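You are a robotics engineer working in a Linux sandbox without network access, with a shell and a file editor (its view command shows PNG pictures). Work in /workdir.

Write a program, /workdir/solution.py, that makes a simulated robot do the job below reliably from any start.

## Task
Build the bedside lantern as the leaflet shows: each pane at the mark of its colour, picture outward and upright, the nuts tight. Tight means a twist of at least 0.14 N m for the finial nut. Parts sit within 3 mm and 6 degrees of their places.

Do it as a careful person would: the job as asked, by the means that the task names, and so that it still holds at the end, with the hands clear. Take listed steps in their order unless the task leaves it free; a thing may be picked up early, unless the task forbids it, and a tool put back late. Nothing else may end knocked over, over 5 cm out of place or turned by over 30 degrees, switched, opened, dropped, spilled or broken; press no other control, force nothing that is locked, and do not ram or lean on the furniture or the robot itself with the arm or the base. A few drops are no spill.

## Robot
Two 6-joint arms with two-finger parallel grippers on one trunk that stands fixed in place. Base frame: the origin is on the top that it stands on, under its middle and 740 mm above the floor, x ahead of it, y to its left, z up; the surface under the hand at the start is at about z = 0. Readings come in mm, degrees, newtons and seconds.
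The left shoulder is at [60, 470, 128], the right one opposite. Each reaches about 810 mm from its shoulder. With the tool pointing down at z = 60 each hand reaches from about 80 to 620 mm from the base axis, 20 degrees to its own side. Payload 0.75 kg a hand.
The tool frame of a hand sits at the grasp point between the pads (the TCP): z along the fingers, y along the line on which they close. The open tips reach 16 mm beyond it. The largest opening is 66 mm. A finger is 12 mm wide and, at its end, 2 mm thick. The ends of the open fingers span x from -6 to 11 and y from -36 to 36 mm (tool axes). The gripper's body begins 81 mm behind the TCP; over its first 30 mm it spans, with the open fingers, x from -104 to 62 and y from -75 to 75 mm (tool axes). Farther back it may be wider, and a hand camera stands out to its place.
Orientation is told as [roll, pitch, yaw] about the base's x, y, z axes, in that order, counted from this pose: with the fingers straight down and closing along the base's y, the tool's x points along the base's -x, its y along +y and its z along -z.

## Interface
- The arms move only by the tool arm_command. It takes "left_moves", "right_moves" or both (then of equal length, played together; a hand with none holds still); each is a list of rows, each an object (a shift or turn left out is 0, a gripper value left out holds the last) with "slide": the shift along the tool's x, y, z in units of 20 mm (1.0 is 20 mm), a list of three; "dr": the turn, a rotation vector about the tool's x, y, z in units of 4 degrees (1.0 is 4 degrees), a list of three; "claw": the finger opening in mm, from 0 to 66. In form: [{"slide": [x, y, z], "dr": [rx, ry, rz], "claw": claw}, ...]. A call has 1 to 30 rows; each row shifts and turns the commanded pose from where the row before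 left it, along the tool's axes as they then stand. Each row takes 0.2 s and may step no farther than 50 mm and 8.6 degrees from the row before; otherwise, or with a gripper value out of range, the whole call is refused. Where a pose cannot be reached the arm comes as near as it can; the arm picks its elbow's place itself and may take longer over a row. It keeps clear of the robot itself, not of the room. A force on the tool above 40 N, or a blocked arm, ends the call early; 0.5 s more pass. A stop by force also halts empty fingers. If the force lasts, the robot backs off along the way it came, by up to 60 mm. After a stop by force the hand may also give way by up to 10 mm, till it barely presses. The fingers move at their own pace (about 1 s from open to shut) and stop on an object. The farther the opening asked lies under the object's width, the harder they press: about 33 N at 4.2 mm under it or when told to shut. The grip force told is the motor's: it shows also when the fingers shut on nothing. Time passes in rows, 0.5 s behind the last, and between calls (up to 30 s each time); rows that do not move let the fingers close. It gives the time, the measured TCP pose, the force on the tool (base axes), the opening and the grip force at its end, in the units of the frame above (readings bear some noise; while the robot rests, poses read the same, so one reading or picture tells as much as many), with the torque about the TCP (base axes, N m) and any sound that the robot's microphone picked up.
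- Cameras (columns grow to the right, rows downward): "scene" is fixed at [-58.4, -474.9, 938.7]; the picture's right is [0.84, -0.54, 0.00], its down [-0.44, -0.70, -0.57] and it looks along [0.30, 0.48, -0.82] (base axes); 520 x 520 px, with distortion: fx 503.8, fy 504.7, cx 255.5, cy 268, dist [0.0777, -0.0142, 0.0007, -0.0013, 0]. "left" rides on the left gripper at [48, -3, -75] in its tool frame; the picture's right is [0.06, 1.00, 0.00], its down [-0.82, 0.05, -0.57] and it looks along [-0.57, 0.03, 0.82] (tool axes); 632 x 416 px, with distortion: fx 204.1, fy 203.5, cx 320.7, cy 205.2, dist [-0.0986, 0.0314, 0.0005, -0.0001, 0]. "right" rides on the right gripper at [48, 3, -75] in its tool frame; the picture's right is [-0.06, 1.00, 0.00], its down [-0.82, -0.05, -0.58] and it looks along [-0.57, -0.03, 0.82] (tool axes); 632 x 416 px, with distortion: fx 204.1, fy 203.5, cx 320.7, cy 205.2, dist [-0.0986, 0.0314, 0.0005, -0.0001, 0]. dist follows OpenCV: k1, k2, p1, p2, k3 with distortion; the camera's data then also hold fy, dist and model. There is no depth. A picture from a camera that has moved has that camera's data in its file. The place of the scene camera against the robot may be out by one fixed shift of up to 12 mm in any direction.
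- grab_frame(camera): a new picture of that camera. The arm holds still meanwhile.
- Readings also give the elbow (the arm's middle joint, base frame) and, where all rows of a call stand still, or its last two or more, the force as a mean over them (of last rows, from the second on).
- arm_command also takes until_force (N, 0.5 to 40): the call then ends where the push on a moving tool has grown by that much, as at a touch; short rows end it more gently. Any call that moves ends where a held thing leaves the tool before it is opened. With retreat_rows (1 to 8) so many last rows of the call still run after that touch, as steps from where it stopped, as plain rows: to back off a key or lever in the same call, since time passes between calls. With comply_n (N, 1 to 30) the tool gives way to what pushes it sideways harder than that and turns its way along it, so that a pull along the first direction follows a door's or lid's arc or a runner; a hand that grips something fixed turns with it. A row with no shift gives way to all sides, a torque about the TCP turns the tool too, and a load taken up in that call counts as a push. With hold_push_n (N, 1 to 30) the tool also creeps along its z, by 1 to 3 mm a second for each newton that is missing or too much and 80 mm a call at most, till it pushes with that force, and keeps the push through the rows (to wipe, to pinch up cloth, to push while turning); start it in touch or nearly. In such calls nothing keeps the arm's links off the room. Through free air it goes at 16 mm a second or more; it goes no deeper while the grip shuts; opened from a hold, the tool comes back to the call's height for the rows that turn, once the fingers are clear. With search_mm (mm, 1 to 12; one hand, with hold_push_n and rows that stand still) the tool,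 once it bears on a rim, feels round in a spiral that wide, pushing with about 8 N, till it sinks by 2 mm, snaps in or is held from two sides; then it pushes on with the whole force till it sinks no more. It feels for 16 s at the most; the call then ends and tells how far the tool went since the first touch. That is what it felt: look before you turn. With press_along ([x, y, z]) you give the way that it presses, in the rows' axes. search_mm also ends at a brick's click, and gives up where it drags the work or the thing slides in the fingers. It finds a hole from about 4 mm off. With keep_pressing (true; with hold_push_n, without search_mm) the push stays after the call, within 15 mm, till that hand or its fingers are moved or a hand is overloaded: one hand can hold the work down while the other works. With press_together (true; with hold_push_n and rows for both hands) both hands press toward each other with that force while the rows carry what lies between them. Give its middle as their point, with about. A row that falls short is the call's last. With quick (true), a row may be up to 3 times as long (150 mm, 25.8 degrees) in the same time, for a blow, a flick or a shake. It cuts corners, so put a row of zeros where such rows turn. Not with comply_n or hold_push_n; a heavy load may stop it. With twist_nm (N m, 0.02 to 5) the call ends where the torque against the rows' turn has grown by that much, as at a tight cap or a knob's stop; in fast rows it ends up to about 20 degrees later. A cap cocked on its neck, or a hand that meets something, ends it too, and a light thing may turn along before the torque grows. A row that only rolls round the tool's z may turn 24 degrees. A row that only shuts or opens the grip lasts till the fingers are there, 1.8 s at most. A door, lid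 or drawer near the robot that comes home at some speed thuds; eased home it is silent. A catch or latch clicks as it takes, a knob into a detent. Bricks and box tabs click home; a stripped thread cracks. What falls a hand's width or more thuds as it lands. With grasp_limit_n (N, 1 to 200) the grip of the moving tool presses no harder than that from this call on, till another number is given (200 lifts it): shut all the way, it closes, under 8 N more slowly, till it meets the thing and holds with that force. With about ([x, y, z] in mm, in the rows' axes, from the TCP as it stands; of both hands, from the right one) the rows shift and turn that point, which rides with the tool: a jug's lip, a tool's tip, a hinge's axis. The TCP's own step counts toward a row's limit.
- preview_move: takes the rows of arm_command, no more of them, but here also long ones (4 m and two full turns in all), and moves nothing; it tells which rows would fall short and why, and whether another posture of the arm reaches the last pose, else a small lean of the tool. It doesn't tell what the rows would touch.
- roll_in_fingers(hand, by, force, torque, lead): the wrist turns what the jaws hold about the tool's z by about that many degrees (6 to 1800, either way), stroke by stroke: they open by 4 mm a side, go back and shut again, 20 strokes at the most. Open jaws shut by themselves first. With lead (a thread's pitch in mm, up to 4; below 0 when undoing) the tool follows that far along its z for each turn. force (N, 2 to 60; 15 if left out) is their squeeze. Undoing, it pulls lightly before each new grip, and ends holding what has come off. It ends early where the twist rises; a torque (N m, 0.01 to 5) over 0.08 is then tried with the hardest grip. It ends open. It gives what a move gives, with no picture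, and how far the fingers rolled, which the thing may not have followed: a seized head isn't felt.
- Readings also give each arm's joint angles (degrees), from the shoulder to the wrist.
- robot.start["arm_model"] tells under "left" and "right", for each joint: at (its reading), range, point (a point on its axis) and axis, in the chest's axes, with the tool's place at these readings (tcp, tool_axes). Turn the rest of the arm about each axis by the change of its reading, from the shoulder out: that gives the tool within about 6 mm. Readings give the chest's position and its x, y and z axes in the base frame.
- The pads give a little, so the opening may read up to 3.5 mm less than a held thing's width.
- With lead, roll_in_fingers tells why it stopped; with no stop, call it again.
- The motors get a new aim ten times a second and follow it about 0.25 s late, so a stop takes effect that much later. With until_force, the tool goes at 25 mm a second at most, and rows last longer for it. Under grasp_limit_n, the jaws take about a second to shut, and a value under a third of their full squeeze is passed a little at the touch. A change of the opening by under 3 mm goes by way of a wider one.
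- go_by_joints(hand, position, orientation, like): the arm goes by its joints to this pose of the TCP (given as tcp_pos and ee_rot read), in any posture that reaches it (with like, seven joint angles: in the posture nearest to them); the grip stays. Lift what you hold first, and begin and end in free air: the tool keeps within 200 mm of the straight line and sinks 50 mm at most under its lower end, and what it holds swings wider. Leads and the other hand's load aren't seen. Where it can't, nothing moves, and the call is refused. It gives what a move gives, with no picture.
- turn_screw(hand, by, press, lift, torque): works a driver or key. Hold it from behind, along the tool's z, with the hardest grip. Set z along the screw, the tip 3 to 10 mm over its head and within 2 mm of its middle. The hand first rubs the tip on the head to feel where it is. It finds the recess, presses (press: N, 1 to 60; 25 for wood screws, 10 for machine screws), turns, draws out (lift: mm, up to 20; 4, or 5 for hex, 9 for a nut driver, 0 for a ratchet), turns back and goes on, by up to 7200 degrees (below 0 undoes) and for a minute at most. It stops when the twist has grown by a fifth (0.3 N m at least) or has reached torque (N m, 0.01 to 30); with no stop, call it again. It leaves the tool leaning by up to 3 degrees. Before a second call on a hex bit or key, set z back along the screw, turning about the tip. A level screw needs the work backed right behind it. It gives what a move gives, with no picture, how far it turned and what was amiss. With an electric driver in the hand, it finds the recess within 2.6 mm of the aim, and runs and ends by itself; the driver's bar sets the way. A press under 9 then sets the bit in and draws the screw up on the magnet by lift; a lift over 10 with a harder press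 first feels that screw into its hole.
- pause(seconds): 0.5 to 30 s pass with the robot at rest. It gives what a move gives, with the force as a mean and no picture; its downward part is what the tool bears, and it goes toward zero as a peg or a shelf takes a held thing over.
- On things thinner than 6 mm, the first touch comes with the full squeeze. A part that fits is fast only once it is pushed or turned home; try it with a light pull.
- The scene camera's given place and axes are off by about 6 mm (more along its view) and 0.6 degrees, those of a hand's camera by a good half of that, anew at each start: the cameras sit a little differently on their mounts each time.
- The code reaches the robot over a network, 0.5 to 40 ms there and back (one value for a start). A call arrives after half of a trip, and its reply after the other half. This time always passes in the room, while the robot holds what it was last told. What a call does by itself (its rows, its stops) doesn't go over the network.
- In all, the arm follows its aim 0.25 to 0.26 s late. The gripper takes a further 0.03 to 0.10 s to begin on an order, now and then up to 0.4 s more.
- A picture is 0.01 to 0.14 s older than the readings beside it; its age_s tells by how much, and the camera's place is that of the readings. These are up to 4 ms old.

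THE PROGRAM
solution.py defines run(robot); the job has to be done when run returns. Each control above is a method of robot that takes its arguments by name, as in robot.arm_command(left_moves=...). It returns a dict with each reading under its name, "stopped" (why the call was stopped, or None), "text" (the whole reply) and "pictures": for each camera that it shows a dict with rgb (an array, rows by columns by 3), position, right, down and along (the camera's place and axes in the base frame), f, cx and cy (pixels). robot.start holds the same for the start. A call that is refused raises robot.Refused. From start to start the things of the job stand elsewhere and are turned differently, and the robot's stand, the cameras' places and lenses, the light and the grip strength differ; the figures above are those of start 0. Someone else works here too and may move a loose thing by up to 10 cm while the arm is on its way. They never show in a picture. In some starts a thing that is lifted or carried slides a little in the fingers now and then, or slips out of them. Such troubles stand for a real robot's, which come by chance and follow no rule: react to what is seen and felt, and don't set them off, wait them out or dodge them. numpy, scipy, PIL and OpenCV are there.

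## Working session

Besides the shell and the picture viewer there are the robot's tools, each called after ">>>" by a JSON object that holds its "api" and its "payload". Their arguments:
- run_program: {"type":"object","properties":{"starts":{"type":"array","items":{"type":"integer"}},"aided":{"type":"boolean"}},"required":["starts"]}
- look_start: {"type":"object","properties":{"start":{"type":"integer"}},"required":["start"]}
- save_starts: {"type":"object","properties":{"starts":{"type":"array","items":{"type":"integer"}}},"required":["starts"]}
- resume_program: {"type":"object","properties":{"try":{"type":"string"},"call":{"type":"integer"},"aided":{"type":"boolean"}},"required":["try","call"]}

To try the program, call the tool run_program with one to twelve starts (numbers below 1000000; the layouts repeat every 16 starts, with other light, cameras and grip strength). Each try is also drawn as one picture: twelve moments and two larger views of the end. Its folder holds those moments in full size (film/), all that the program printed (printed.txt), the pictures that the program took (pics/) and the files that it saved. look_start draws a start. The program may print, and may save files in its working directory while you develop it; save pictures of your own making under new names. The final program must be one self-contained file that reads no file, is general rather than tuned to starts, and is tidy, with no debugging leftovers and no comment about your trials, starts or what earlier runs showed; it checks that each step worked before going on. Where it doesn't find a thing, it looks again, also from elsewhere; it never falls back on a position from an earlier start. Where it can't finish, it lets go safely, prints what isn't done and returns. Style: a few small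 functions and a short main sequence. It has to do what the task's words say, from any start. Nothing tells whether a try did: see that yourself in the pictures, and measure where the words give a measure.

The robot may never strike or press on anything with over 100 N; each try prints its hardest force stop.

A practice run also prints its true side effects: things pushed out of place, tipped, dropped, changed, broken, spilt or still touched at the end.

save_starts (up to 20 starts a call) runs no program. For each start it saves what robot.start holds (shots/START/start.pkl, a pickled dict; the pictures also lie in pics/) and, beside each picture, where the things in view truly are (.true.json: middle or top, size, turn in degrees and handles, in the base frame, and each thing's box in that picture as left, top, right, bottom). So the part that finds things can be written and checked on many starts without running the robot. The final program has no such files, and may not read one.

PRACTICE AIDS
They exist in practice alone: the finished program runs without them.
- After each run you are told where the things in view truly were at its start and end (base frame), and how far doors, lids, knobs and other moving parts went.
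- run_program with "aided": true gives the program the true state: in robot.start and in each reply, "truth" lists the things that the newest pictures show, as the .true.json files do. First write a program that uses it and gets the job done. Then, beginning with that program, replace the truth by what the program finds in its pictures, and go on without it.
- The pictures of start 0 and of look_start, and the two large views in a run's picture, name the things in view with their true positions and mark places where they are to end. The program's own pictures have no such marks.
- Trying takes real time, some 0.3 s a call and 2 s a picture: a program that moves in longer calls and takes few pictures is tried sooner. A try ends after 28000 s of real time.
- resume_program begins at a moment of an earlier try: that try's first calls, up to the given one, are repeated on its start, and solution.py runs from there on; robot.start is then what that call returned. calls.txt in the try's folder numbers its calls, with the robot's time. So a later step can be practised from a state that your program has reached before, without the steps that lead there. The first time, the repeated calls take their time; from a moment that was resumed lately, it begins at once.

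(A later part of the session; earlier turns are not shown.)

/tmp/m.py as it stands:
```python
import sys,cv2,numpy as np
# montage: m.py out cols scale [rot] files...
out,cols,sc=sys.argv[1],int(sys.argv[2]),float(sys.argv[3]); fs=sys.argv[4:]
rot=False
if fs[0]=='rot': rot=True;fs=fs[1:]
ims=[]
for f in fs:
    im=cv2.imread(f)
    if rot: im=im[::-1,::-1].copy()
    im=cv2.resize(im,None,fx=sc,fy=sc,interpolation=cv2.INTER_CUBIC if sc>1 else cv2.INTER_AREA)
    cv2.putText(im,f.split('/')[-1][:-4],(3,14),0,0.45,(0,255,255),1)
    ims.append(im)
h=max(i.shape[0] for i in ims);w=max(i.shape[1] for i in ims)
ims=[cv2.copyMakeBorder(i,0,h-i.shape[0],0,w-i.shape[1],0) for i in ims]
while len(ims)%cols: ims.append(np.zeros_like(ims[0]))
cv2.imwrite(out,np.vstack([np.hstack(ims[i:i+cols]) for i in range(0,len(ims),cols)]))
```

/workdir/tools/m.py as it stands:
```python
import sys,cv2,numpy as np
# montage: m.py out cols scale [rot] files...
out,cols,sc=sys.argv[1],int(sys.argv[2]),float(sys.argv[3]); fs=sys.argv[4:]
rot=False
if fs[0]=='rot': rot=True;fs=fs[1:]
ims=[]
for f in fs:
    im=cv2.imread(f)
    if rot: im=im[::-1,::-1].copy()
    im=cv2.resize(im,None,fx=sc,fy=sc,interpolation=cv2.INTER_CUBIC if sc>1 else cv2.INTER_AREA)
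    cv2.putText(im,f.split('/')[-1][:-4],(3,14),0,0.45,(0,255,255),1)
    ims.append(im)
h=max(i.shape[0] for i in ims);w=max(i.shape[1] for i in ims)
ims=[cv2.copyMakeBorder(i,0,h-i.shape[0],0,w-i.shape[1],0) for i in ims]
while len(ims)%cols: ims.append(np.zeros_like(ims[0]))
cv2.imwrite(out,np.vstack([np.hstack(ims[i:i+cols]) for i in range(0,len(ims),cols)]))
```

```bash
cd /workdir/runs/038_start0 && sed -n 385,470p log.txt | cut -c1-150
```

```text
441 PLAN green pane [324 354 10] left lean 20.0 effort [0, 71] to [325 14 31] last 0.5 s
444  look l base:0.69/1.3 green:0.94/1.0 red:0.74/0.5
444  look l green:0.93/1.3
447  look l green:0.90/0.2 base:0.19/0.3 red:0.77/0.3
447  look l green:0.90/0.1
455   carry 6 -> 5.4 [0.3 2.4 -0.6 0.3 -0.1 -0.1] F [-0 0 -6] gap 1.8 
456   carry 14 -> 13.0 [0.9 -0.8 -0.9 -0.3 -0.2 0.2] F [0 0 -5] gap 1.8 
457   carry 25 -> 26.7 [-0.6 0.5 1.7 0.0 -0.0 -0.1] F [0 -0 -5] gap 1.8 
458   carry 51 -> 50.0 [0.0 -1.2 -1.1 0.1 0.4 0.3] F [1 -0 -5] gap 1.8 
460  look l green:0.94/1.8
460  look r
460 CHECK_HOLD l t 500.0 gap 1.8 [318.2 348.1 151.8] [-2.4 -0.1 0.1 0.1 1.8 0.0] true[321 356 116]y-89.0t4 d[0 2 2]
460 PICK l t 500.0 gap 1.8 [318.2 348.1 151.8] [-2.4 -0.1 0.1 0.1 1.8 0.0] true[321 356 116]y-89.0t4 d[0 2 2]
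462 WATCH r t 510.5 gap 65.7 [417.3 -138.6 261.6]
463  look l base:0.82/2.3 yellow:1.00/2.6 post:0.66/2.7 post:0.81/1.9 candle:0.86/2.2
464  look r base:0.87/2.3 green:0.76/1.0 yellow:1.00/2.0 post:0.88/2.0 post:0.81/2.2 post:0.91/2.3 post:0.93/2.6 candle:0.82/2.2
466  look l green:0.94/1.0
466  look r green:0.76/0.9
466 CHECK_HOLD l t 506.8 gap 1.8 [326.5 18.2 272.7] [-0.1 -0.3 -1.2 0.2 0.3 0.1] true[327 14 237]y78.0t2 d[2 1 0]
467   carry 138 -> 140.5 [-0.2 0.1 2.5 0.2 -0.2 -0.3] F [9 -12 6] gap 1.8 
468   carry 130 -> 130.3 [1.4 -1.8 0.3 -0.3 0.0 -0.0] F [9 -12 5] gap 1.8 
469  look l base:0.85/0.3 yellow:0.99/0.2 post:0.64/0.4 post:0.83/0.4 candle:0.84/0.3
470  look r base:0.87/0.1 green:0.77/0.1 yellow:0.96/0.1 post:0.86/0.2 post:0.81/0.2 post:0.92/0.1 post:0.98/0.1 candle:0.82/0.1
471   carry 124 -> 124.1 [-0.7 0.1 0.1 -0.2 0.2 0.3] F [8 -11 5] gap 1.8 
472   carry 120 -> 117.9 [-0.7 0.9 -2.1 0.2 0.1 -0.2] F [7 -8 2] gap 1.8 
473  look l base:0.89/0.3 yellow:1.00/0.2 post:0.73/0.3 post:0.86/0.2 candle:0.91/0.3
474  look r base:0.86/0.3 green:0.82/0.2 yellow:0.97/0.3 post:0.85/0.3 post:0.83/0.4 post:0.91/0.2 post:0.96/0.3 candle:0.85/0.3
475   carry 118 -> 118.0 [-1.1 1.0 -0.0 0.2 0.1 -0.2] F [6 -9 3] gap 1.8 
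478   carry 114 -> 116.4 [0.7 -2.4 2.4 -0.5 -0.3 -0.1] F [8 -13 4] gap 1.8 
479   carry 114 -> 115.0 [0.2 0.6 1.0 -0.1 0.0 0.2] F [0 -2 0] gap 1.8 
480   carry 110 -> 112.1 [0.1 -0.4 2.1 0.0 -0.1 0.2] F [7 -10 4] gap 1.8 
481   carry 110 -> 112.0 [-0.4 -1.4 2.0 -0.3 -0.1 -0.2] F [3 -6 2] gap 1.8 
482   carry 110 -> 109.4 [-0.8 -0.4 -0.6 0.1 -0.0 -0.2] F [0 -1 2] gap 1.8 
483   carry 102 -> 101.1 [-0.1 -0.4 -0.9 0.1 0.2 0.2] F [7 -9 4] gap 1.8 
484   carry 80 -> 77.0 [0.8 -0.2 -3.0 0.0 0.0 -0.1] F [8 -12 3] gap 1.8 
485   carry 58 -> 59.5 [-0.3 -0.0 1.5 -0.3 -0.2 -0.1] F [7 -11 2] gap 1.8 
486   carry 36 -> 38.5 [-0.2 0.0 2.5 -0.0 -0.1 0.1] F [1 -3 3] gap 1.8 
487   carry 36 -> 35.6 [-0.1 -0.2 -0.4 0.1 0.1 0.1] F [2 -3 4] gap 1.8 
488   carry 8 -> 6.9 [1.0 0.1 -1.1 0.3 -0.0 -0.2] F [-0 -1 2] gap 1.8 
489   carry 3 -> 1.9 [-0.4 0.1 -1.1 -0.0 0.3 -0.0] F [6 -9 1] gap 1.8 
490   carry 0 -> 1.0 [-0.1 -0.1 1.0 -0.1 0.2 -0.1] F [7 -10 2] gap 1.8 
491   carry -2 -> 0.2 [0.6 0.1 2.2 -0.2 -0.4 0.1] F [4 -7 4] gap 1.8 
492  look l base:0.85/0.5 yellow:1.00/0.7 post:0.81/0.7 post:0.30/0.4 post:0.98/0.6 candle:0.91/0.5
493  look r base:0.90/0.3 green:0.75/0.5 yellow:0.98/0.3 post:0.87/0.4 post:0.97/0.3 post:0.93/0.3 post:0.93/0.2
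495  look l green:0.86/3.9
495  look r green:0.65/3.3
495 CHECK_HOLD l t 532.2 gap 1.8 [326.4 22.5 124.6] [4.3 -0.5 -2.0 0.6 -0.6 0.3] true[327 17 89]y78.0t0 d[2 4 -2]
497   carry 6 -> 5.4 [-0.7 -1.8 -0.6 0.1 -0.0 -0.2] F [1 -4 -3] gap 1.8 
498   carry 14 -> 12.5 [-0.8 -2.3 -1.5 -0.2 0.1 -0.1] F [2 -4 -6] gap 1.8 
499   carry 25 -> 24.6 [0.3 0.7 -0.4 -0.2 0.1 0.0] F [2 -4 -6] gap 2.0 
500   carry 45 -> 45.8 [1.5 2.0 0.8 0.3 0.1 0.0] F [-0 -0 -6] gap 1.8 
501   carry 70 -> 70.4 [1.1 2.2 0.4 0.3 -0.1 0.1] F [2 -2 -6] gap 1.8 
502   carry 95 -> 98.6 [1.4 -0.5 3.6 -0.2 -0.4 0.3] F [-4 7 -5] gap 1.8 
503   carry 120 -> 118.7 [-1.5 0.4 -1.3 0.1 -0.0 -0.1] F [-8 9 -6] gap 1.8 
504   carry 151 -> 150.6 [-1.0 -2.3 -0.4 -0.3 -0.1 -0.5] F [-7 10 -8] gap 1.8 
505  look l base:0.81/2.4 yellow:0.99/3.2 post:0.47/4.1 post:0.86/2.6 candle:0.90/2.4
506  look r base:0.89/0.9 green:0.62/3.1 yellow:1.00/0.9 post:0.92/1.1 post:0.85/1.2 post:0.94/0.7 post:0.91/0.7 candle:0.93/0.9
508  look l green:0.90/2.6
508  look r green:0.70/1.7
508 CHECK_HOLD l t 543.1 gap 1.8 [326.4 25.1 272.3] [0.5 -0.3 -1.3 0.7 0.2 0.1] true[326 18 236]y78.0t1 d[1 0 -1]
509   carry 138 -> 135.8 [-1.9 1.3 -2.2 0.2 0.6 0.0] F [8 -11 5] gap 1.8 
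510   carry 130 -> 130.5 [0.8 0.2 0.5 0.1 -0.0 0.2] F [9 -12 6] gap 1.8 
511  look l base:0.86/0.3 yellow:1.00/0.4 post:0.72/0.4 post:0.85/0.5 candle:0.93/0.3
512  look r base:0.88/0.2 green:0.75/0.3 yellow:1.00/0.3 post:0.91/0.4 post:0.85/0.3 post:0.93/0.3 post:0.90/0.1 candle:0.82/0.2
513   carry 124 -> 123.4 [0.2 -0.3 -0.6 -0.2 -0.2 0.1] F [8 -12 4] gap 1.8 
514   carry 120 -> 121.4 [-0.6 -0.9 1.4 -0.2 -0.0 0.0] F [3 -5 3] gap 1.8 
515  look l base:0.86/0.2 yellow:0.99/0.2 post:0.72/0.2 post:0.84/0.1 candle:0.90/0.1
516  look r base:0.89/0.1 green:0.81/0.2 yellow:1.00/0.1 post:0.94/0.1 post:0.84/0.1 post:0.93/0.1 post:0.92/0.1 candle:0.91/0.1
517   carry 118 -> 117.1 [-0.4 -1.6 -0.9 -0.2 -0.0 -0.0] F [4 -5 5] gap 1.8 
523   carry 114 -> 117.0 [-0.0 -1.4 3.0 -0.1 0.1 0.0] F [5 -5 2] gap 1.8 
524   carry 114 -> 110.4 [0.5 -1.1 -3.6 -0.0 0.2 -0.1] F [8 -11 5] gap 1.8 
525   carry 110 -> 111.8 [-0.1 -0.5 1.8 -0.0 -0.1 -0.2] F [8 -12 3] gap 1.8 
526   carry 102 -> 102.9 [-0.0 -0.6 0.9 -0.3 -0.3 -0.0] F [8 -12 3] gap 1.8 
527   carry 80 -> 83.1 [0.3 -0.4 3.1 -0.3 -0.2 0.3] F [5 -8 4] gap 1.8 
528   carry 80 -> 79.7 [-0.1 -0.5 -0.3 -0.2 -0.0 0.1] F [2 -3 3] gap 1.8 
529   carry 58 -> 59.9 [-0.6 -0.3 1.9 0.0 0.3 -0.2] F [2 -3 4] gap 1.8 
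530   carry 36 -> 33.5 [0.3 -0.6 -2.5 0.1 0.2 0.1] F [0 -3 3] gap 1.8 
531   carry 8 -> 9.9 [-0.4 -0.3 1.9 -0.2 -0.2 -0.1] F [1 -5 3] gap 1.8 
532   carry 3 -> 3.0 [-0.6 -0.4 -0.0 -0.3 -0.4 -0.1] F [2 -5 4] gap 1.8 
533   carry 0 -> 0.6 [-0.2 0.3 0.6 0.1 0.1 -0.2] F [-6 4 -1] gap 1.8 
534   carry -2 -> 0.6 [1.0 0.0 2.6 -0.0 0.0 0.0] F [-1 1 10] gap 1.8 
535  look l base:0.84/0.0 yellow:1.00/0.1 post:0.84/0.3 post:0.28/0.3 post:0.98/0.2 candle:0.96/0.1
536  look r base:0.88/0.1 green:0.31/0.1 yellow:1.00/0.1 post:0.93/0.1 post:0.95/0.1 post:0.90/0.1 post:0.87/0.1
538  look l green:0.85/4.1
538  look r green:0.71/4.4
538 CHECK_HOLD l t 565.7 gap 1.8 [328.8 27.0 124.4] [7.4 -0.7 -2.1 0.8 -0.7 0.3] true[329 21 88]y80.0t1 d[1 6 -4]
```

```bash
cd /workdir/runs/038_start3 && sed -n 386,470p log.txt | cut -c1-150
```

```text
454 PLAN yellow pane [322 173 9] left lean -10.0 effort [23, 4] to [177 13 31] STOP 1.6 s
457  look l yellow:0.91/0.9 blue:0.53/1.3 green:0.43/0.9 red:0.46/1.1
457  look l yellow:0.91/0.4
460  look l yellow:0.83/0.4 blue:0.60/0.2 green:0.59/0.1 red:0.49/0.1
460  look l yellow:0.82/0.3
470   carry 6 -> 7.4 [-0.7 0.4 1.3 0.0 -0.0 -0.1] F [1 -3 -2] gap 1.9 
471   carry 14 -> 13.5 [-0.3 0.5 -0.5 0.1 -0.0 -0.2] F [-0 0 -4] gap 1.9 
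472   carry 25 -> 23.5 [-0.2 0.5 -1.5 0.1 0.0 -0.0] F [1 0 -4] gap 1.9 
473   carry 51 -> 50.7 [0.1 -1.0 -0.3 -0.1 -0.0 0.1] F [0 0 -5] gap 1.9 
475  look l yellow:0.78/2.8
475  look r yellow:0.61/1.2
475 CHECK_HOLD l t 496.6 gap 1.9 [315.7 176.1 155.3] [2.7 -0.2 -0.4 -0.1 -0.6 0.2] true[320 171 117]y-90.0t3 d[2 -2 1]
475 PICK l t 496.6 gap 1.9 [315.7 176.1 155.3] [2.7 -0.2 -0.4 -0.1 -0.6 0.2] true[320 171 117]y-90.0t3 d[2 -2 1]
477 WATCH r t 509.1 gap 65.9 [300.7 -107.1 262.7]
478  look l base:0.84/1.2 post:0.75/1.0 post:1.00/1.3 post:0.82/1.0 post:0.87/1.4 candle:0.93/1.1
479  look r base:0.83/1.1 yellow:0.70/1.0 post:0.78/1.2 post:0.91/1.1 post:0.92/1.2 post:0.65/1.1 candle:0.95/1.1
481  look l yellow:0.95/1.6
481  look r yellow:0.74/1.9
481 CHECK_HOLD l t 504.3 gap 1.9 [177.5 10.6 277.2] [0.7 0.1 -0.5 -0.2 0.3 -0.1] true[180 12 239]y89.0t2 d[2 -1 0]
482   carry 138 -> 138.0 [-0.7 -1.9 0.0 0.1 0.1 -0.3] F [3 -12 6] gap 1.9 
483   carry 130 -> 130.4 [-0.9 0.3 0.4 -0.3 -0.0 0.2] F [3 -13 4] gap 1.9 
484  look l base:0.84/0.2 post:0.64/0.2 post:0.66/0.2 post:0.81/0.2 post:0.87/0.2 candle:0.91/0.2
485  look r base:0.84/0.2 yellow:0.68/0.0 post:0.84/0.1 post:0.90/0.2 post:0.94/0.1 post:0.69/0.4 candle:0.95/0.2
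486   carry 124 -> 123.6 [1.9 0.2 -0.4 -0.2 -0.1 0.1] F [-0 4 -1] gap 1.9 
487   carry 120 -> 119.4 [2.3 0.1 -0.6 0.0 -0.1 0.2] F [0 -4 3] gap 1.9 
488  look l base:0.85/0.1 post:0.68/0.1 post:0.82/0.2 post:0.93/0.0 post:0.89/0.1 candle:0.97/0.1
489  look r base:0.83/0.1 yellow:0.82/0.1 post:0.80/0.1 post:0.86/0.2 post:0.92/0.2 post:0.70/0.2 candle:0.95/0.1
490   carry 118 -> 118.3 [-2.7 -0.2 0.3 0.2 0.2 -0.2] F [3 -10 4] gap 1.9 
492   carry 114 -> 117.2 [-0.3 0.3 3.2 0.1 -0.1 -0.1] F [3 -11 6] gap 1.9 
493   carry 114 -> 113.3 [-0.1 0.3 -0.7 0.2 -0.1 -0.1] F [3 -12 4] gap 1.9 
494   carry 110 -> 108.9 [0.1 -1.1 -1.1 -0.3 0.3 -0.0] F [3 -12 4] gap 1.9 
495   carry 102 -> 101.8 [1.0 -0.6 -0.2 -0.3 -0.0 0.1] F [2 -7 0] gap 1.9 
496   carry 80 -> 81.5 [0.3 0.3 1.5 0.0 -0.0 0.0] F [3 -11 3] gap 1.9 
497   carry 58 -> 59.0 [-0.5 0.2 1.0 0.0 -0.0 0.0] F [1 -2 -0] gap 1.9 
498   carry 36 -> 33.9 [-0.2 -1.4 -2.1 -0.0 -0.1 0.2] F [0 -0 2] gap 1.9 
499   carry 8 -> 9.4 [0.1 0.4 1.4 0.1 0.2 -0.3] F [-0 -2 3] gap 1.9 
500   carry 3 -> 3.0 [0.1 0.2 0.0 -0.1 0.0 0.2] F [1 -2 4] gap 1.9 
501   carry 0 -> 0.8 [-0.3 0.2 0.8 0.0 -0.1 0.0] F [0 -2 3] gap 1.9 
502   carry -2 -> -0.9 [-0.1 -0.0 1.1 0.0 -0.1 0.0] F [-1 1 6] gap 1.9 
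503  look l base:0.79/0.8 post:0.42/0.9 post:0.84/0.4 post:0.88/1.3 candle:0.90/0.9
504  look r base:0.85/0.2 post:0.84/0.3 yellow:0.58/0.2 post:0.82/0.4 post:0.93/0.3 post:0.88/0.1 candle:0.90/0.2
506  look l yellow:0.85/4.1
506  look r yellow:0.64/5.7
506 CHECK_HOLD l t 527.5 gap 1.9 [176.1 10.5 125.7] [-0.4 -0.0 -1.4 -0.2 -1.1 0.2] true[179 12 88]y88.0t0 d[3 1 -0]
508   carry 6 -> 6.4 [0.1 -1.0 0.4 -0.6 0.0 -0.2] F [-1 4 -3] gap 1.9 
509   carry 14 -> 14.6 [0.1 -0.1 0.6 -0.0 0.0 0.1] F [-2 6 -3] gap 1.9 
510   carry 25 -> 24.5 [0.6 0.5 -0.5 0.5 -0.2 -0.0] F [0 -2 -6] gap 1.9 
511   carry 45 -> 43.8 [-0.1 1.0 -1.2 0.3 -0.2 -0.0] F [-0 -1 -6] gap 1.9 
512   carry 70 -> 70.1 [0.4 0.8 0.1 0.2 -0.0 -0.0] F [0 -0 -4] gap 1.9 
513   carry 95 -> 95.8 [0.1 0.1 0.8 -0.3 0.4 0.1] F [-2 7 -5] gap 1.9 
514   carry 120 -> 119.5 [0.4 2.0 -0.5 0.2 -0.1 -0.1] F [-2 9 -6] gap 1.9 
515   carry 151 -> 150.3 [1.4 -0.6 -0.7 -0.3 -0.1 0.3] F [-2 10 -6] gap 1.9 
516  look l base:0.79/1.8 post:0.53/2.7 post:0.99/2.5 post:0.77/1.6 post:0.90/1.3 candle:0.91/1.8
517  look r base:0.82/0.6 yellow:0.49/0.8 post:0.81/0.6 post:0.82/0.7 post:0.92/0.6 post:0.63/0.6 candle:0.95/0.6
519  look l yellow:0.95/3.1
519  look r yellow:0.76/1.6
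519 CHECK_HOLD l t 538.2 gap 1.9 [176.4 10.1 276.4] [1.4 0.1 -0.8 -0.2 -0.7 -0.0] true[179 11 239]y89.0t1 d[2 -2 1]
520   carry 138 -> 138.2 [-1.8 -0.3 0.2 0.4 0.1 -0.1] F [2 -10 4] gap 1.9 
521   carry 130 -> 129.3 [-1.5 -1.4 -0.7 -0.1 0.2 0.0] F [4 -12 4] gap 1.9 
522  look l base:0.82/0.2 post:0.54/0.3 post:0.72/0.2 post:0.74/0.3 post:0.91/0.2 candle:0.93/0.2
523  look r base:0.81/0.1 yellow:0.75/0.2 post:0.74/0.0 post:0.84/0.1 post:0.92/0.2 post:0.69/0.2 candle:0.95/0.1
524   carry 124 -> 124.2 [-0.7 -0.4 0.2 -0.1 0.0 0.1] F [2 -12 4] gap 1.9 
525   carry 120 -> 119.2 [1.4 -0.1 -0.8 -0.1 0.0 0.2] F [3 -11 4] gap 1.9 
526  look l base:0.79/0.3 post:0.52/0.3 post:0.83/0.3 post:0.76/0.3 post:0.91/0.3 candle:0.92/0.3
527  look r base:0.83/0.2 yellow:0.73/0.1 post:0.78/0.1 post:0.84/0.2 post:0.91/0.2 post:0.72/0.2 candle:0.95/0.2
528   carry 118 -> 118.2 [1.1 0.9 0.2 0.1 0.0 -0.3] F [3 -10 3] gap 1.9 
530   carry 114 -> 113.8 [-0.0 -0.8 -0.2 -0.4 0.0 -0.2] F [3 -11 3] gap 1.9 
531   carry 110 -> 110.5 [-0.0 0.1 0.5 -0.0 -0.1 0.3] F [2 -1 -1] gap 1.9 
532   carry 102 -> 103.1 [-0.0 -0.7 1.1 -0.0 -0.1 0.1] F [2 -9 4] gap 1.9 
533   carry 80 -> 79.1 [-0.9 -0.2 -0.9 0.2 0.1 -0.4] F [3 -11 3] gap 1.9 
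534   carry 58 -> 57.7 [-0.5 0.3 -0.3 0.1 0.2 -0.1] F [2 -10 2] gap 1.9 
535   carry 36 -> 37.2 [0.2 -0.3 1.2 -0.3 -0.0 0.2] F [0 -2 3] gap 1.9 
536   carry 8 -> 9.2 [0.9 -0.1 1.2 0.1 -0.1 -0.1] F [1 -2 3] gap 1.9 
537   carry 3 -> 2.2 [0.7 0.5 -0.8 0.0 -0.1 -0.0] F [1 -2 3] gap 1.9 
538   carry 0 -> -0.1 [0.7 -0.3 -0.1 -0.1 -0.1 0.3] F [-0 -2 3] gap 1.9 
539   carry -2 -> -0.5 [-0.4 -0.8 1.5 -0.3 0.1 -0.3] F [-0 0 3] gap 1.9 
540  look l base:0.79/0.6 post:0.48/0.6 post:0.68/0.6 post:0.85/0.7 candle:0.88/0.6
541  look r base:0.87/0.4 post:0.83/0.3 yellow:0.50/0.3 post:0.87/0.4 post:0.91/0.4 post:0.91/0.4 candle:0.95/0.3
543  look l yellow:0.74/4.2
543  look r yellow:0.76/5.6
543 CHECK_HOLD l t 555.0 gap 1.9 [176.6 11.8 125.7] [2.0 -0.1 -1.4 -0.1 -2.7 0.2] true[179 13 88]y87.0t0 d[3 -1 0]
545   carry 6 -> 5.0 [-0.6 -2.3 -1.0 -0.4 0.2 -0.3] F [-3 7 -4] gap 1.9 
546   carry 14 -> 12.8 [0.1 -0.2 -1.2 0.1 0.1 -0.1] F [0 -3 -6] gap 1.9 
547   carry 25 -> 25.1 [0.0 0.9 0.1 0.2 -0.2 0.0] F [2 -4 -6] gap 1.9 
548   carry 45 -> 45.5 [0.0 1.0 0.5 0.1 -0.2 0.2] F [0 -2 -6] gap 1.9 
```

```bash
cd /workdir/runs/038_start0 && python3 ../../tools/m.py /tmp/s.png 2 0.75 o0492l.jpg o0493r.jpg o0495l.jpg o0495r.jpg o0466l.jpg o0466r.jpg
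```

```text
(no output)
```

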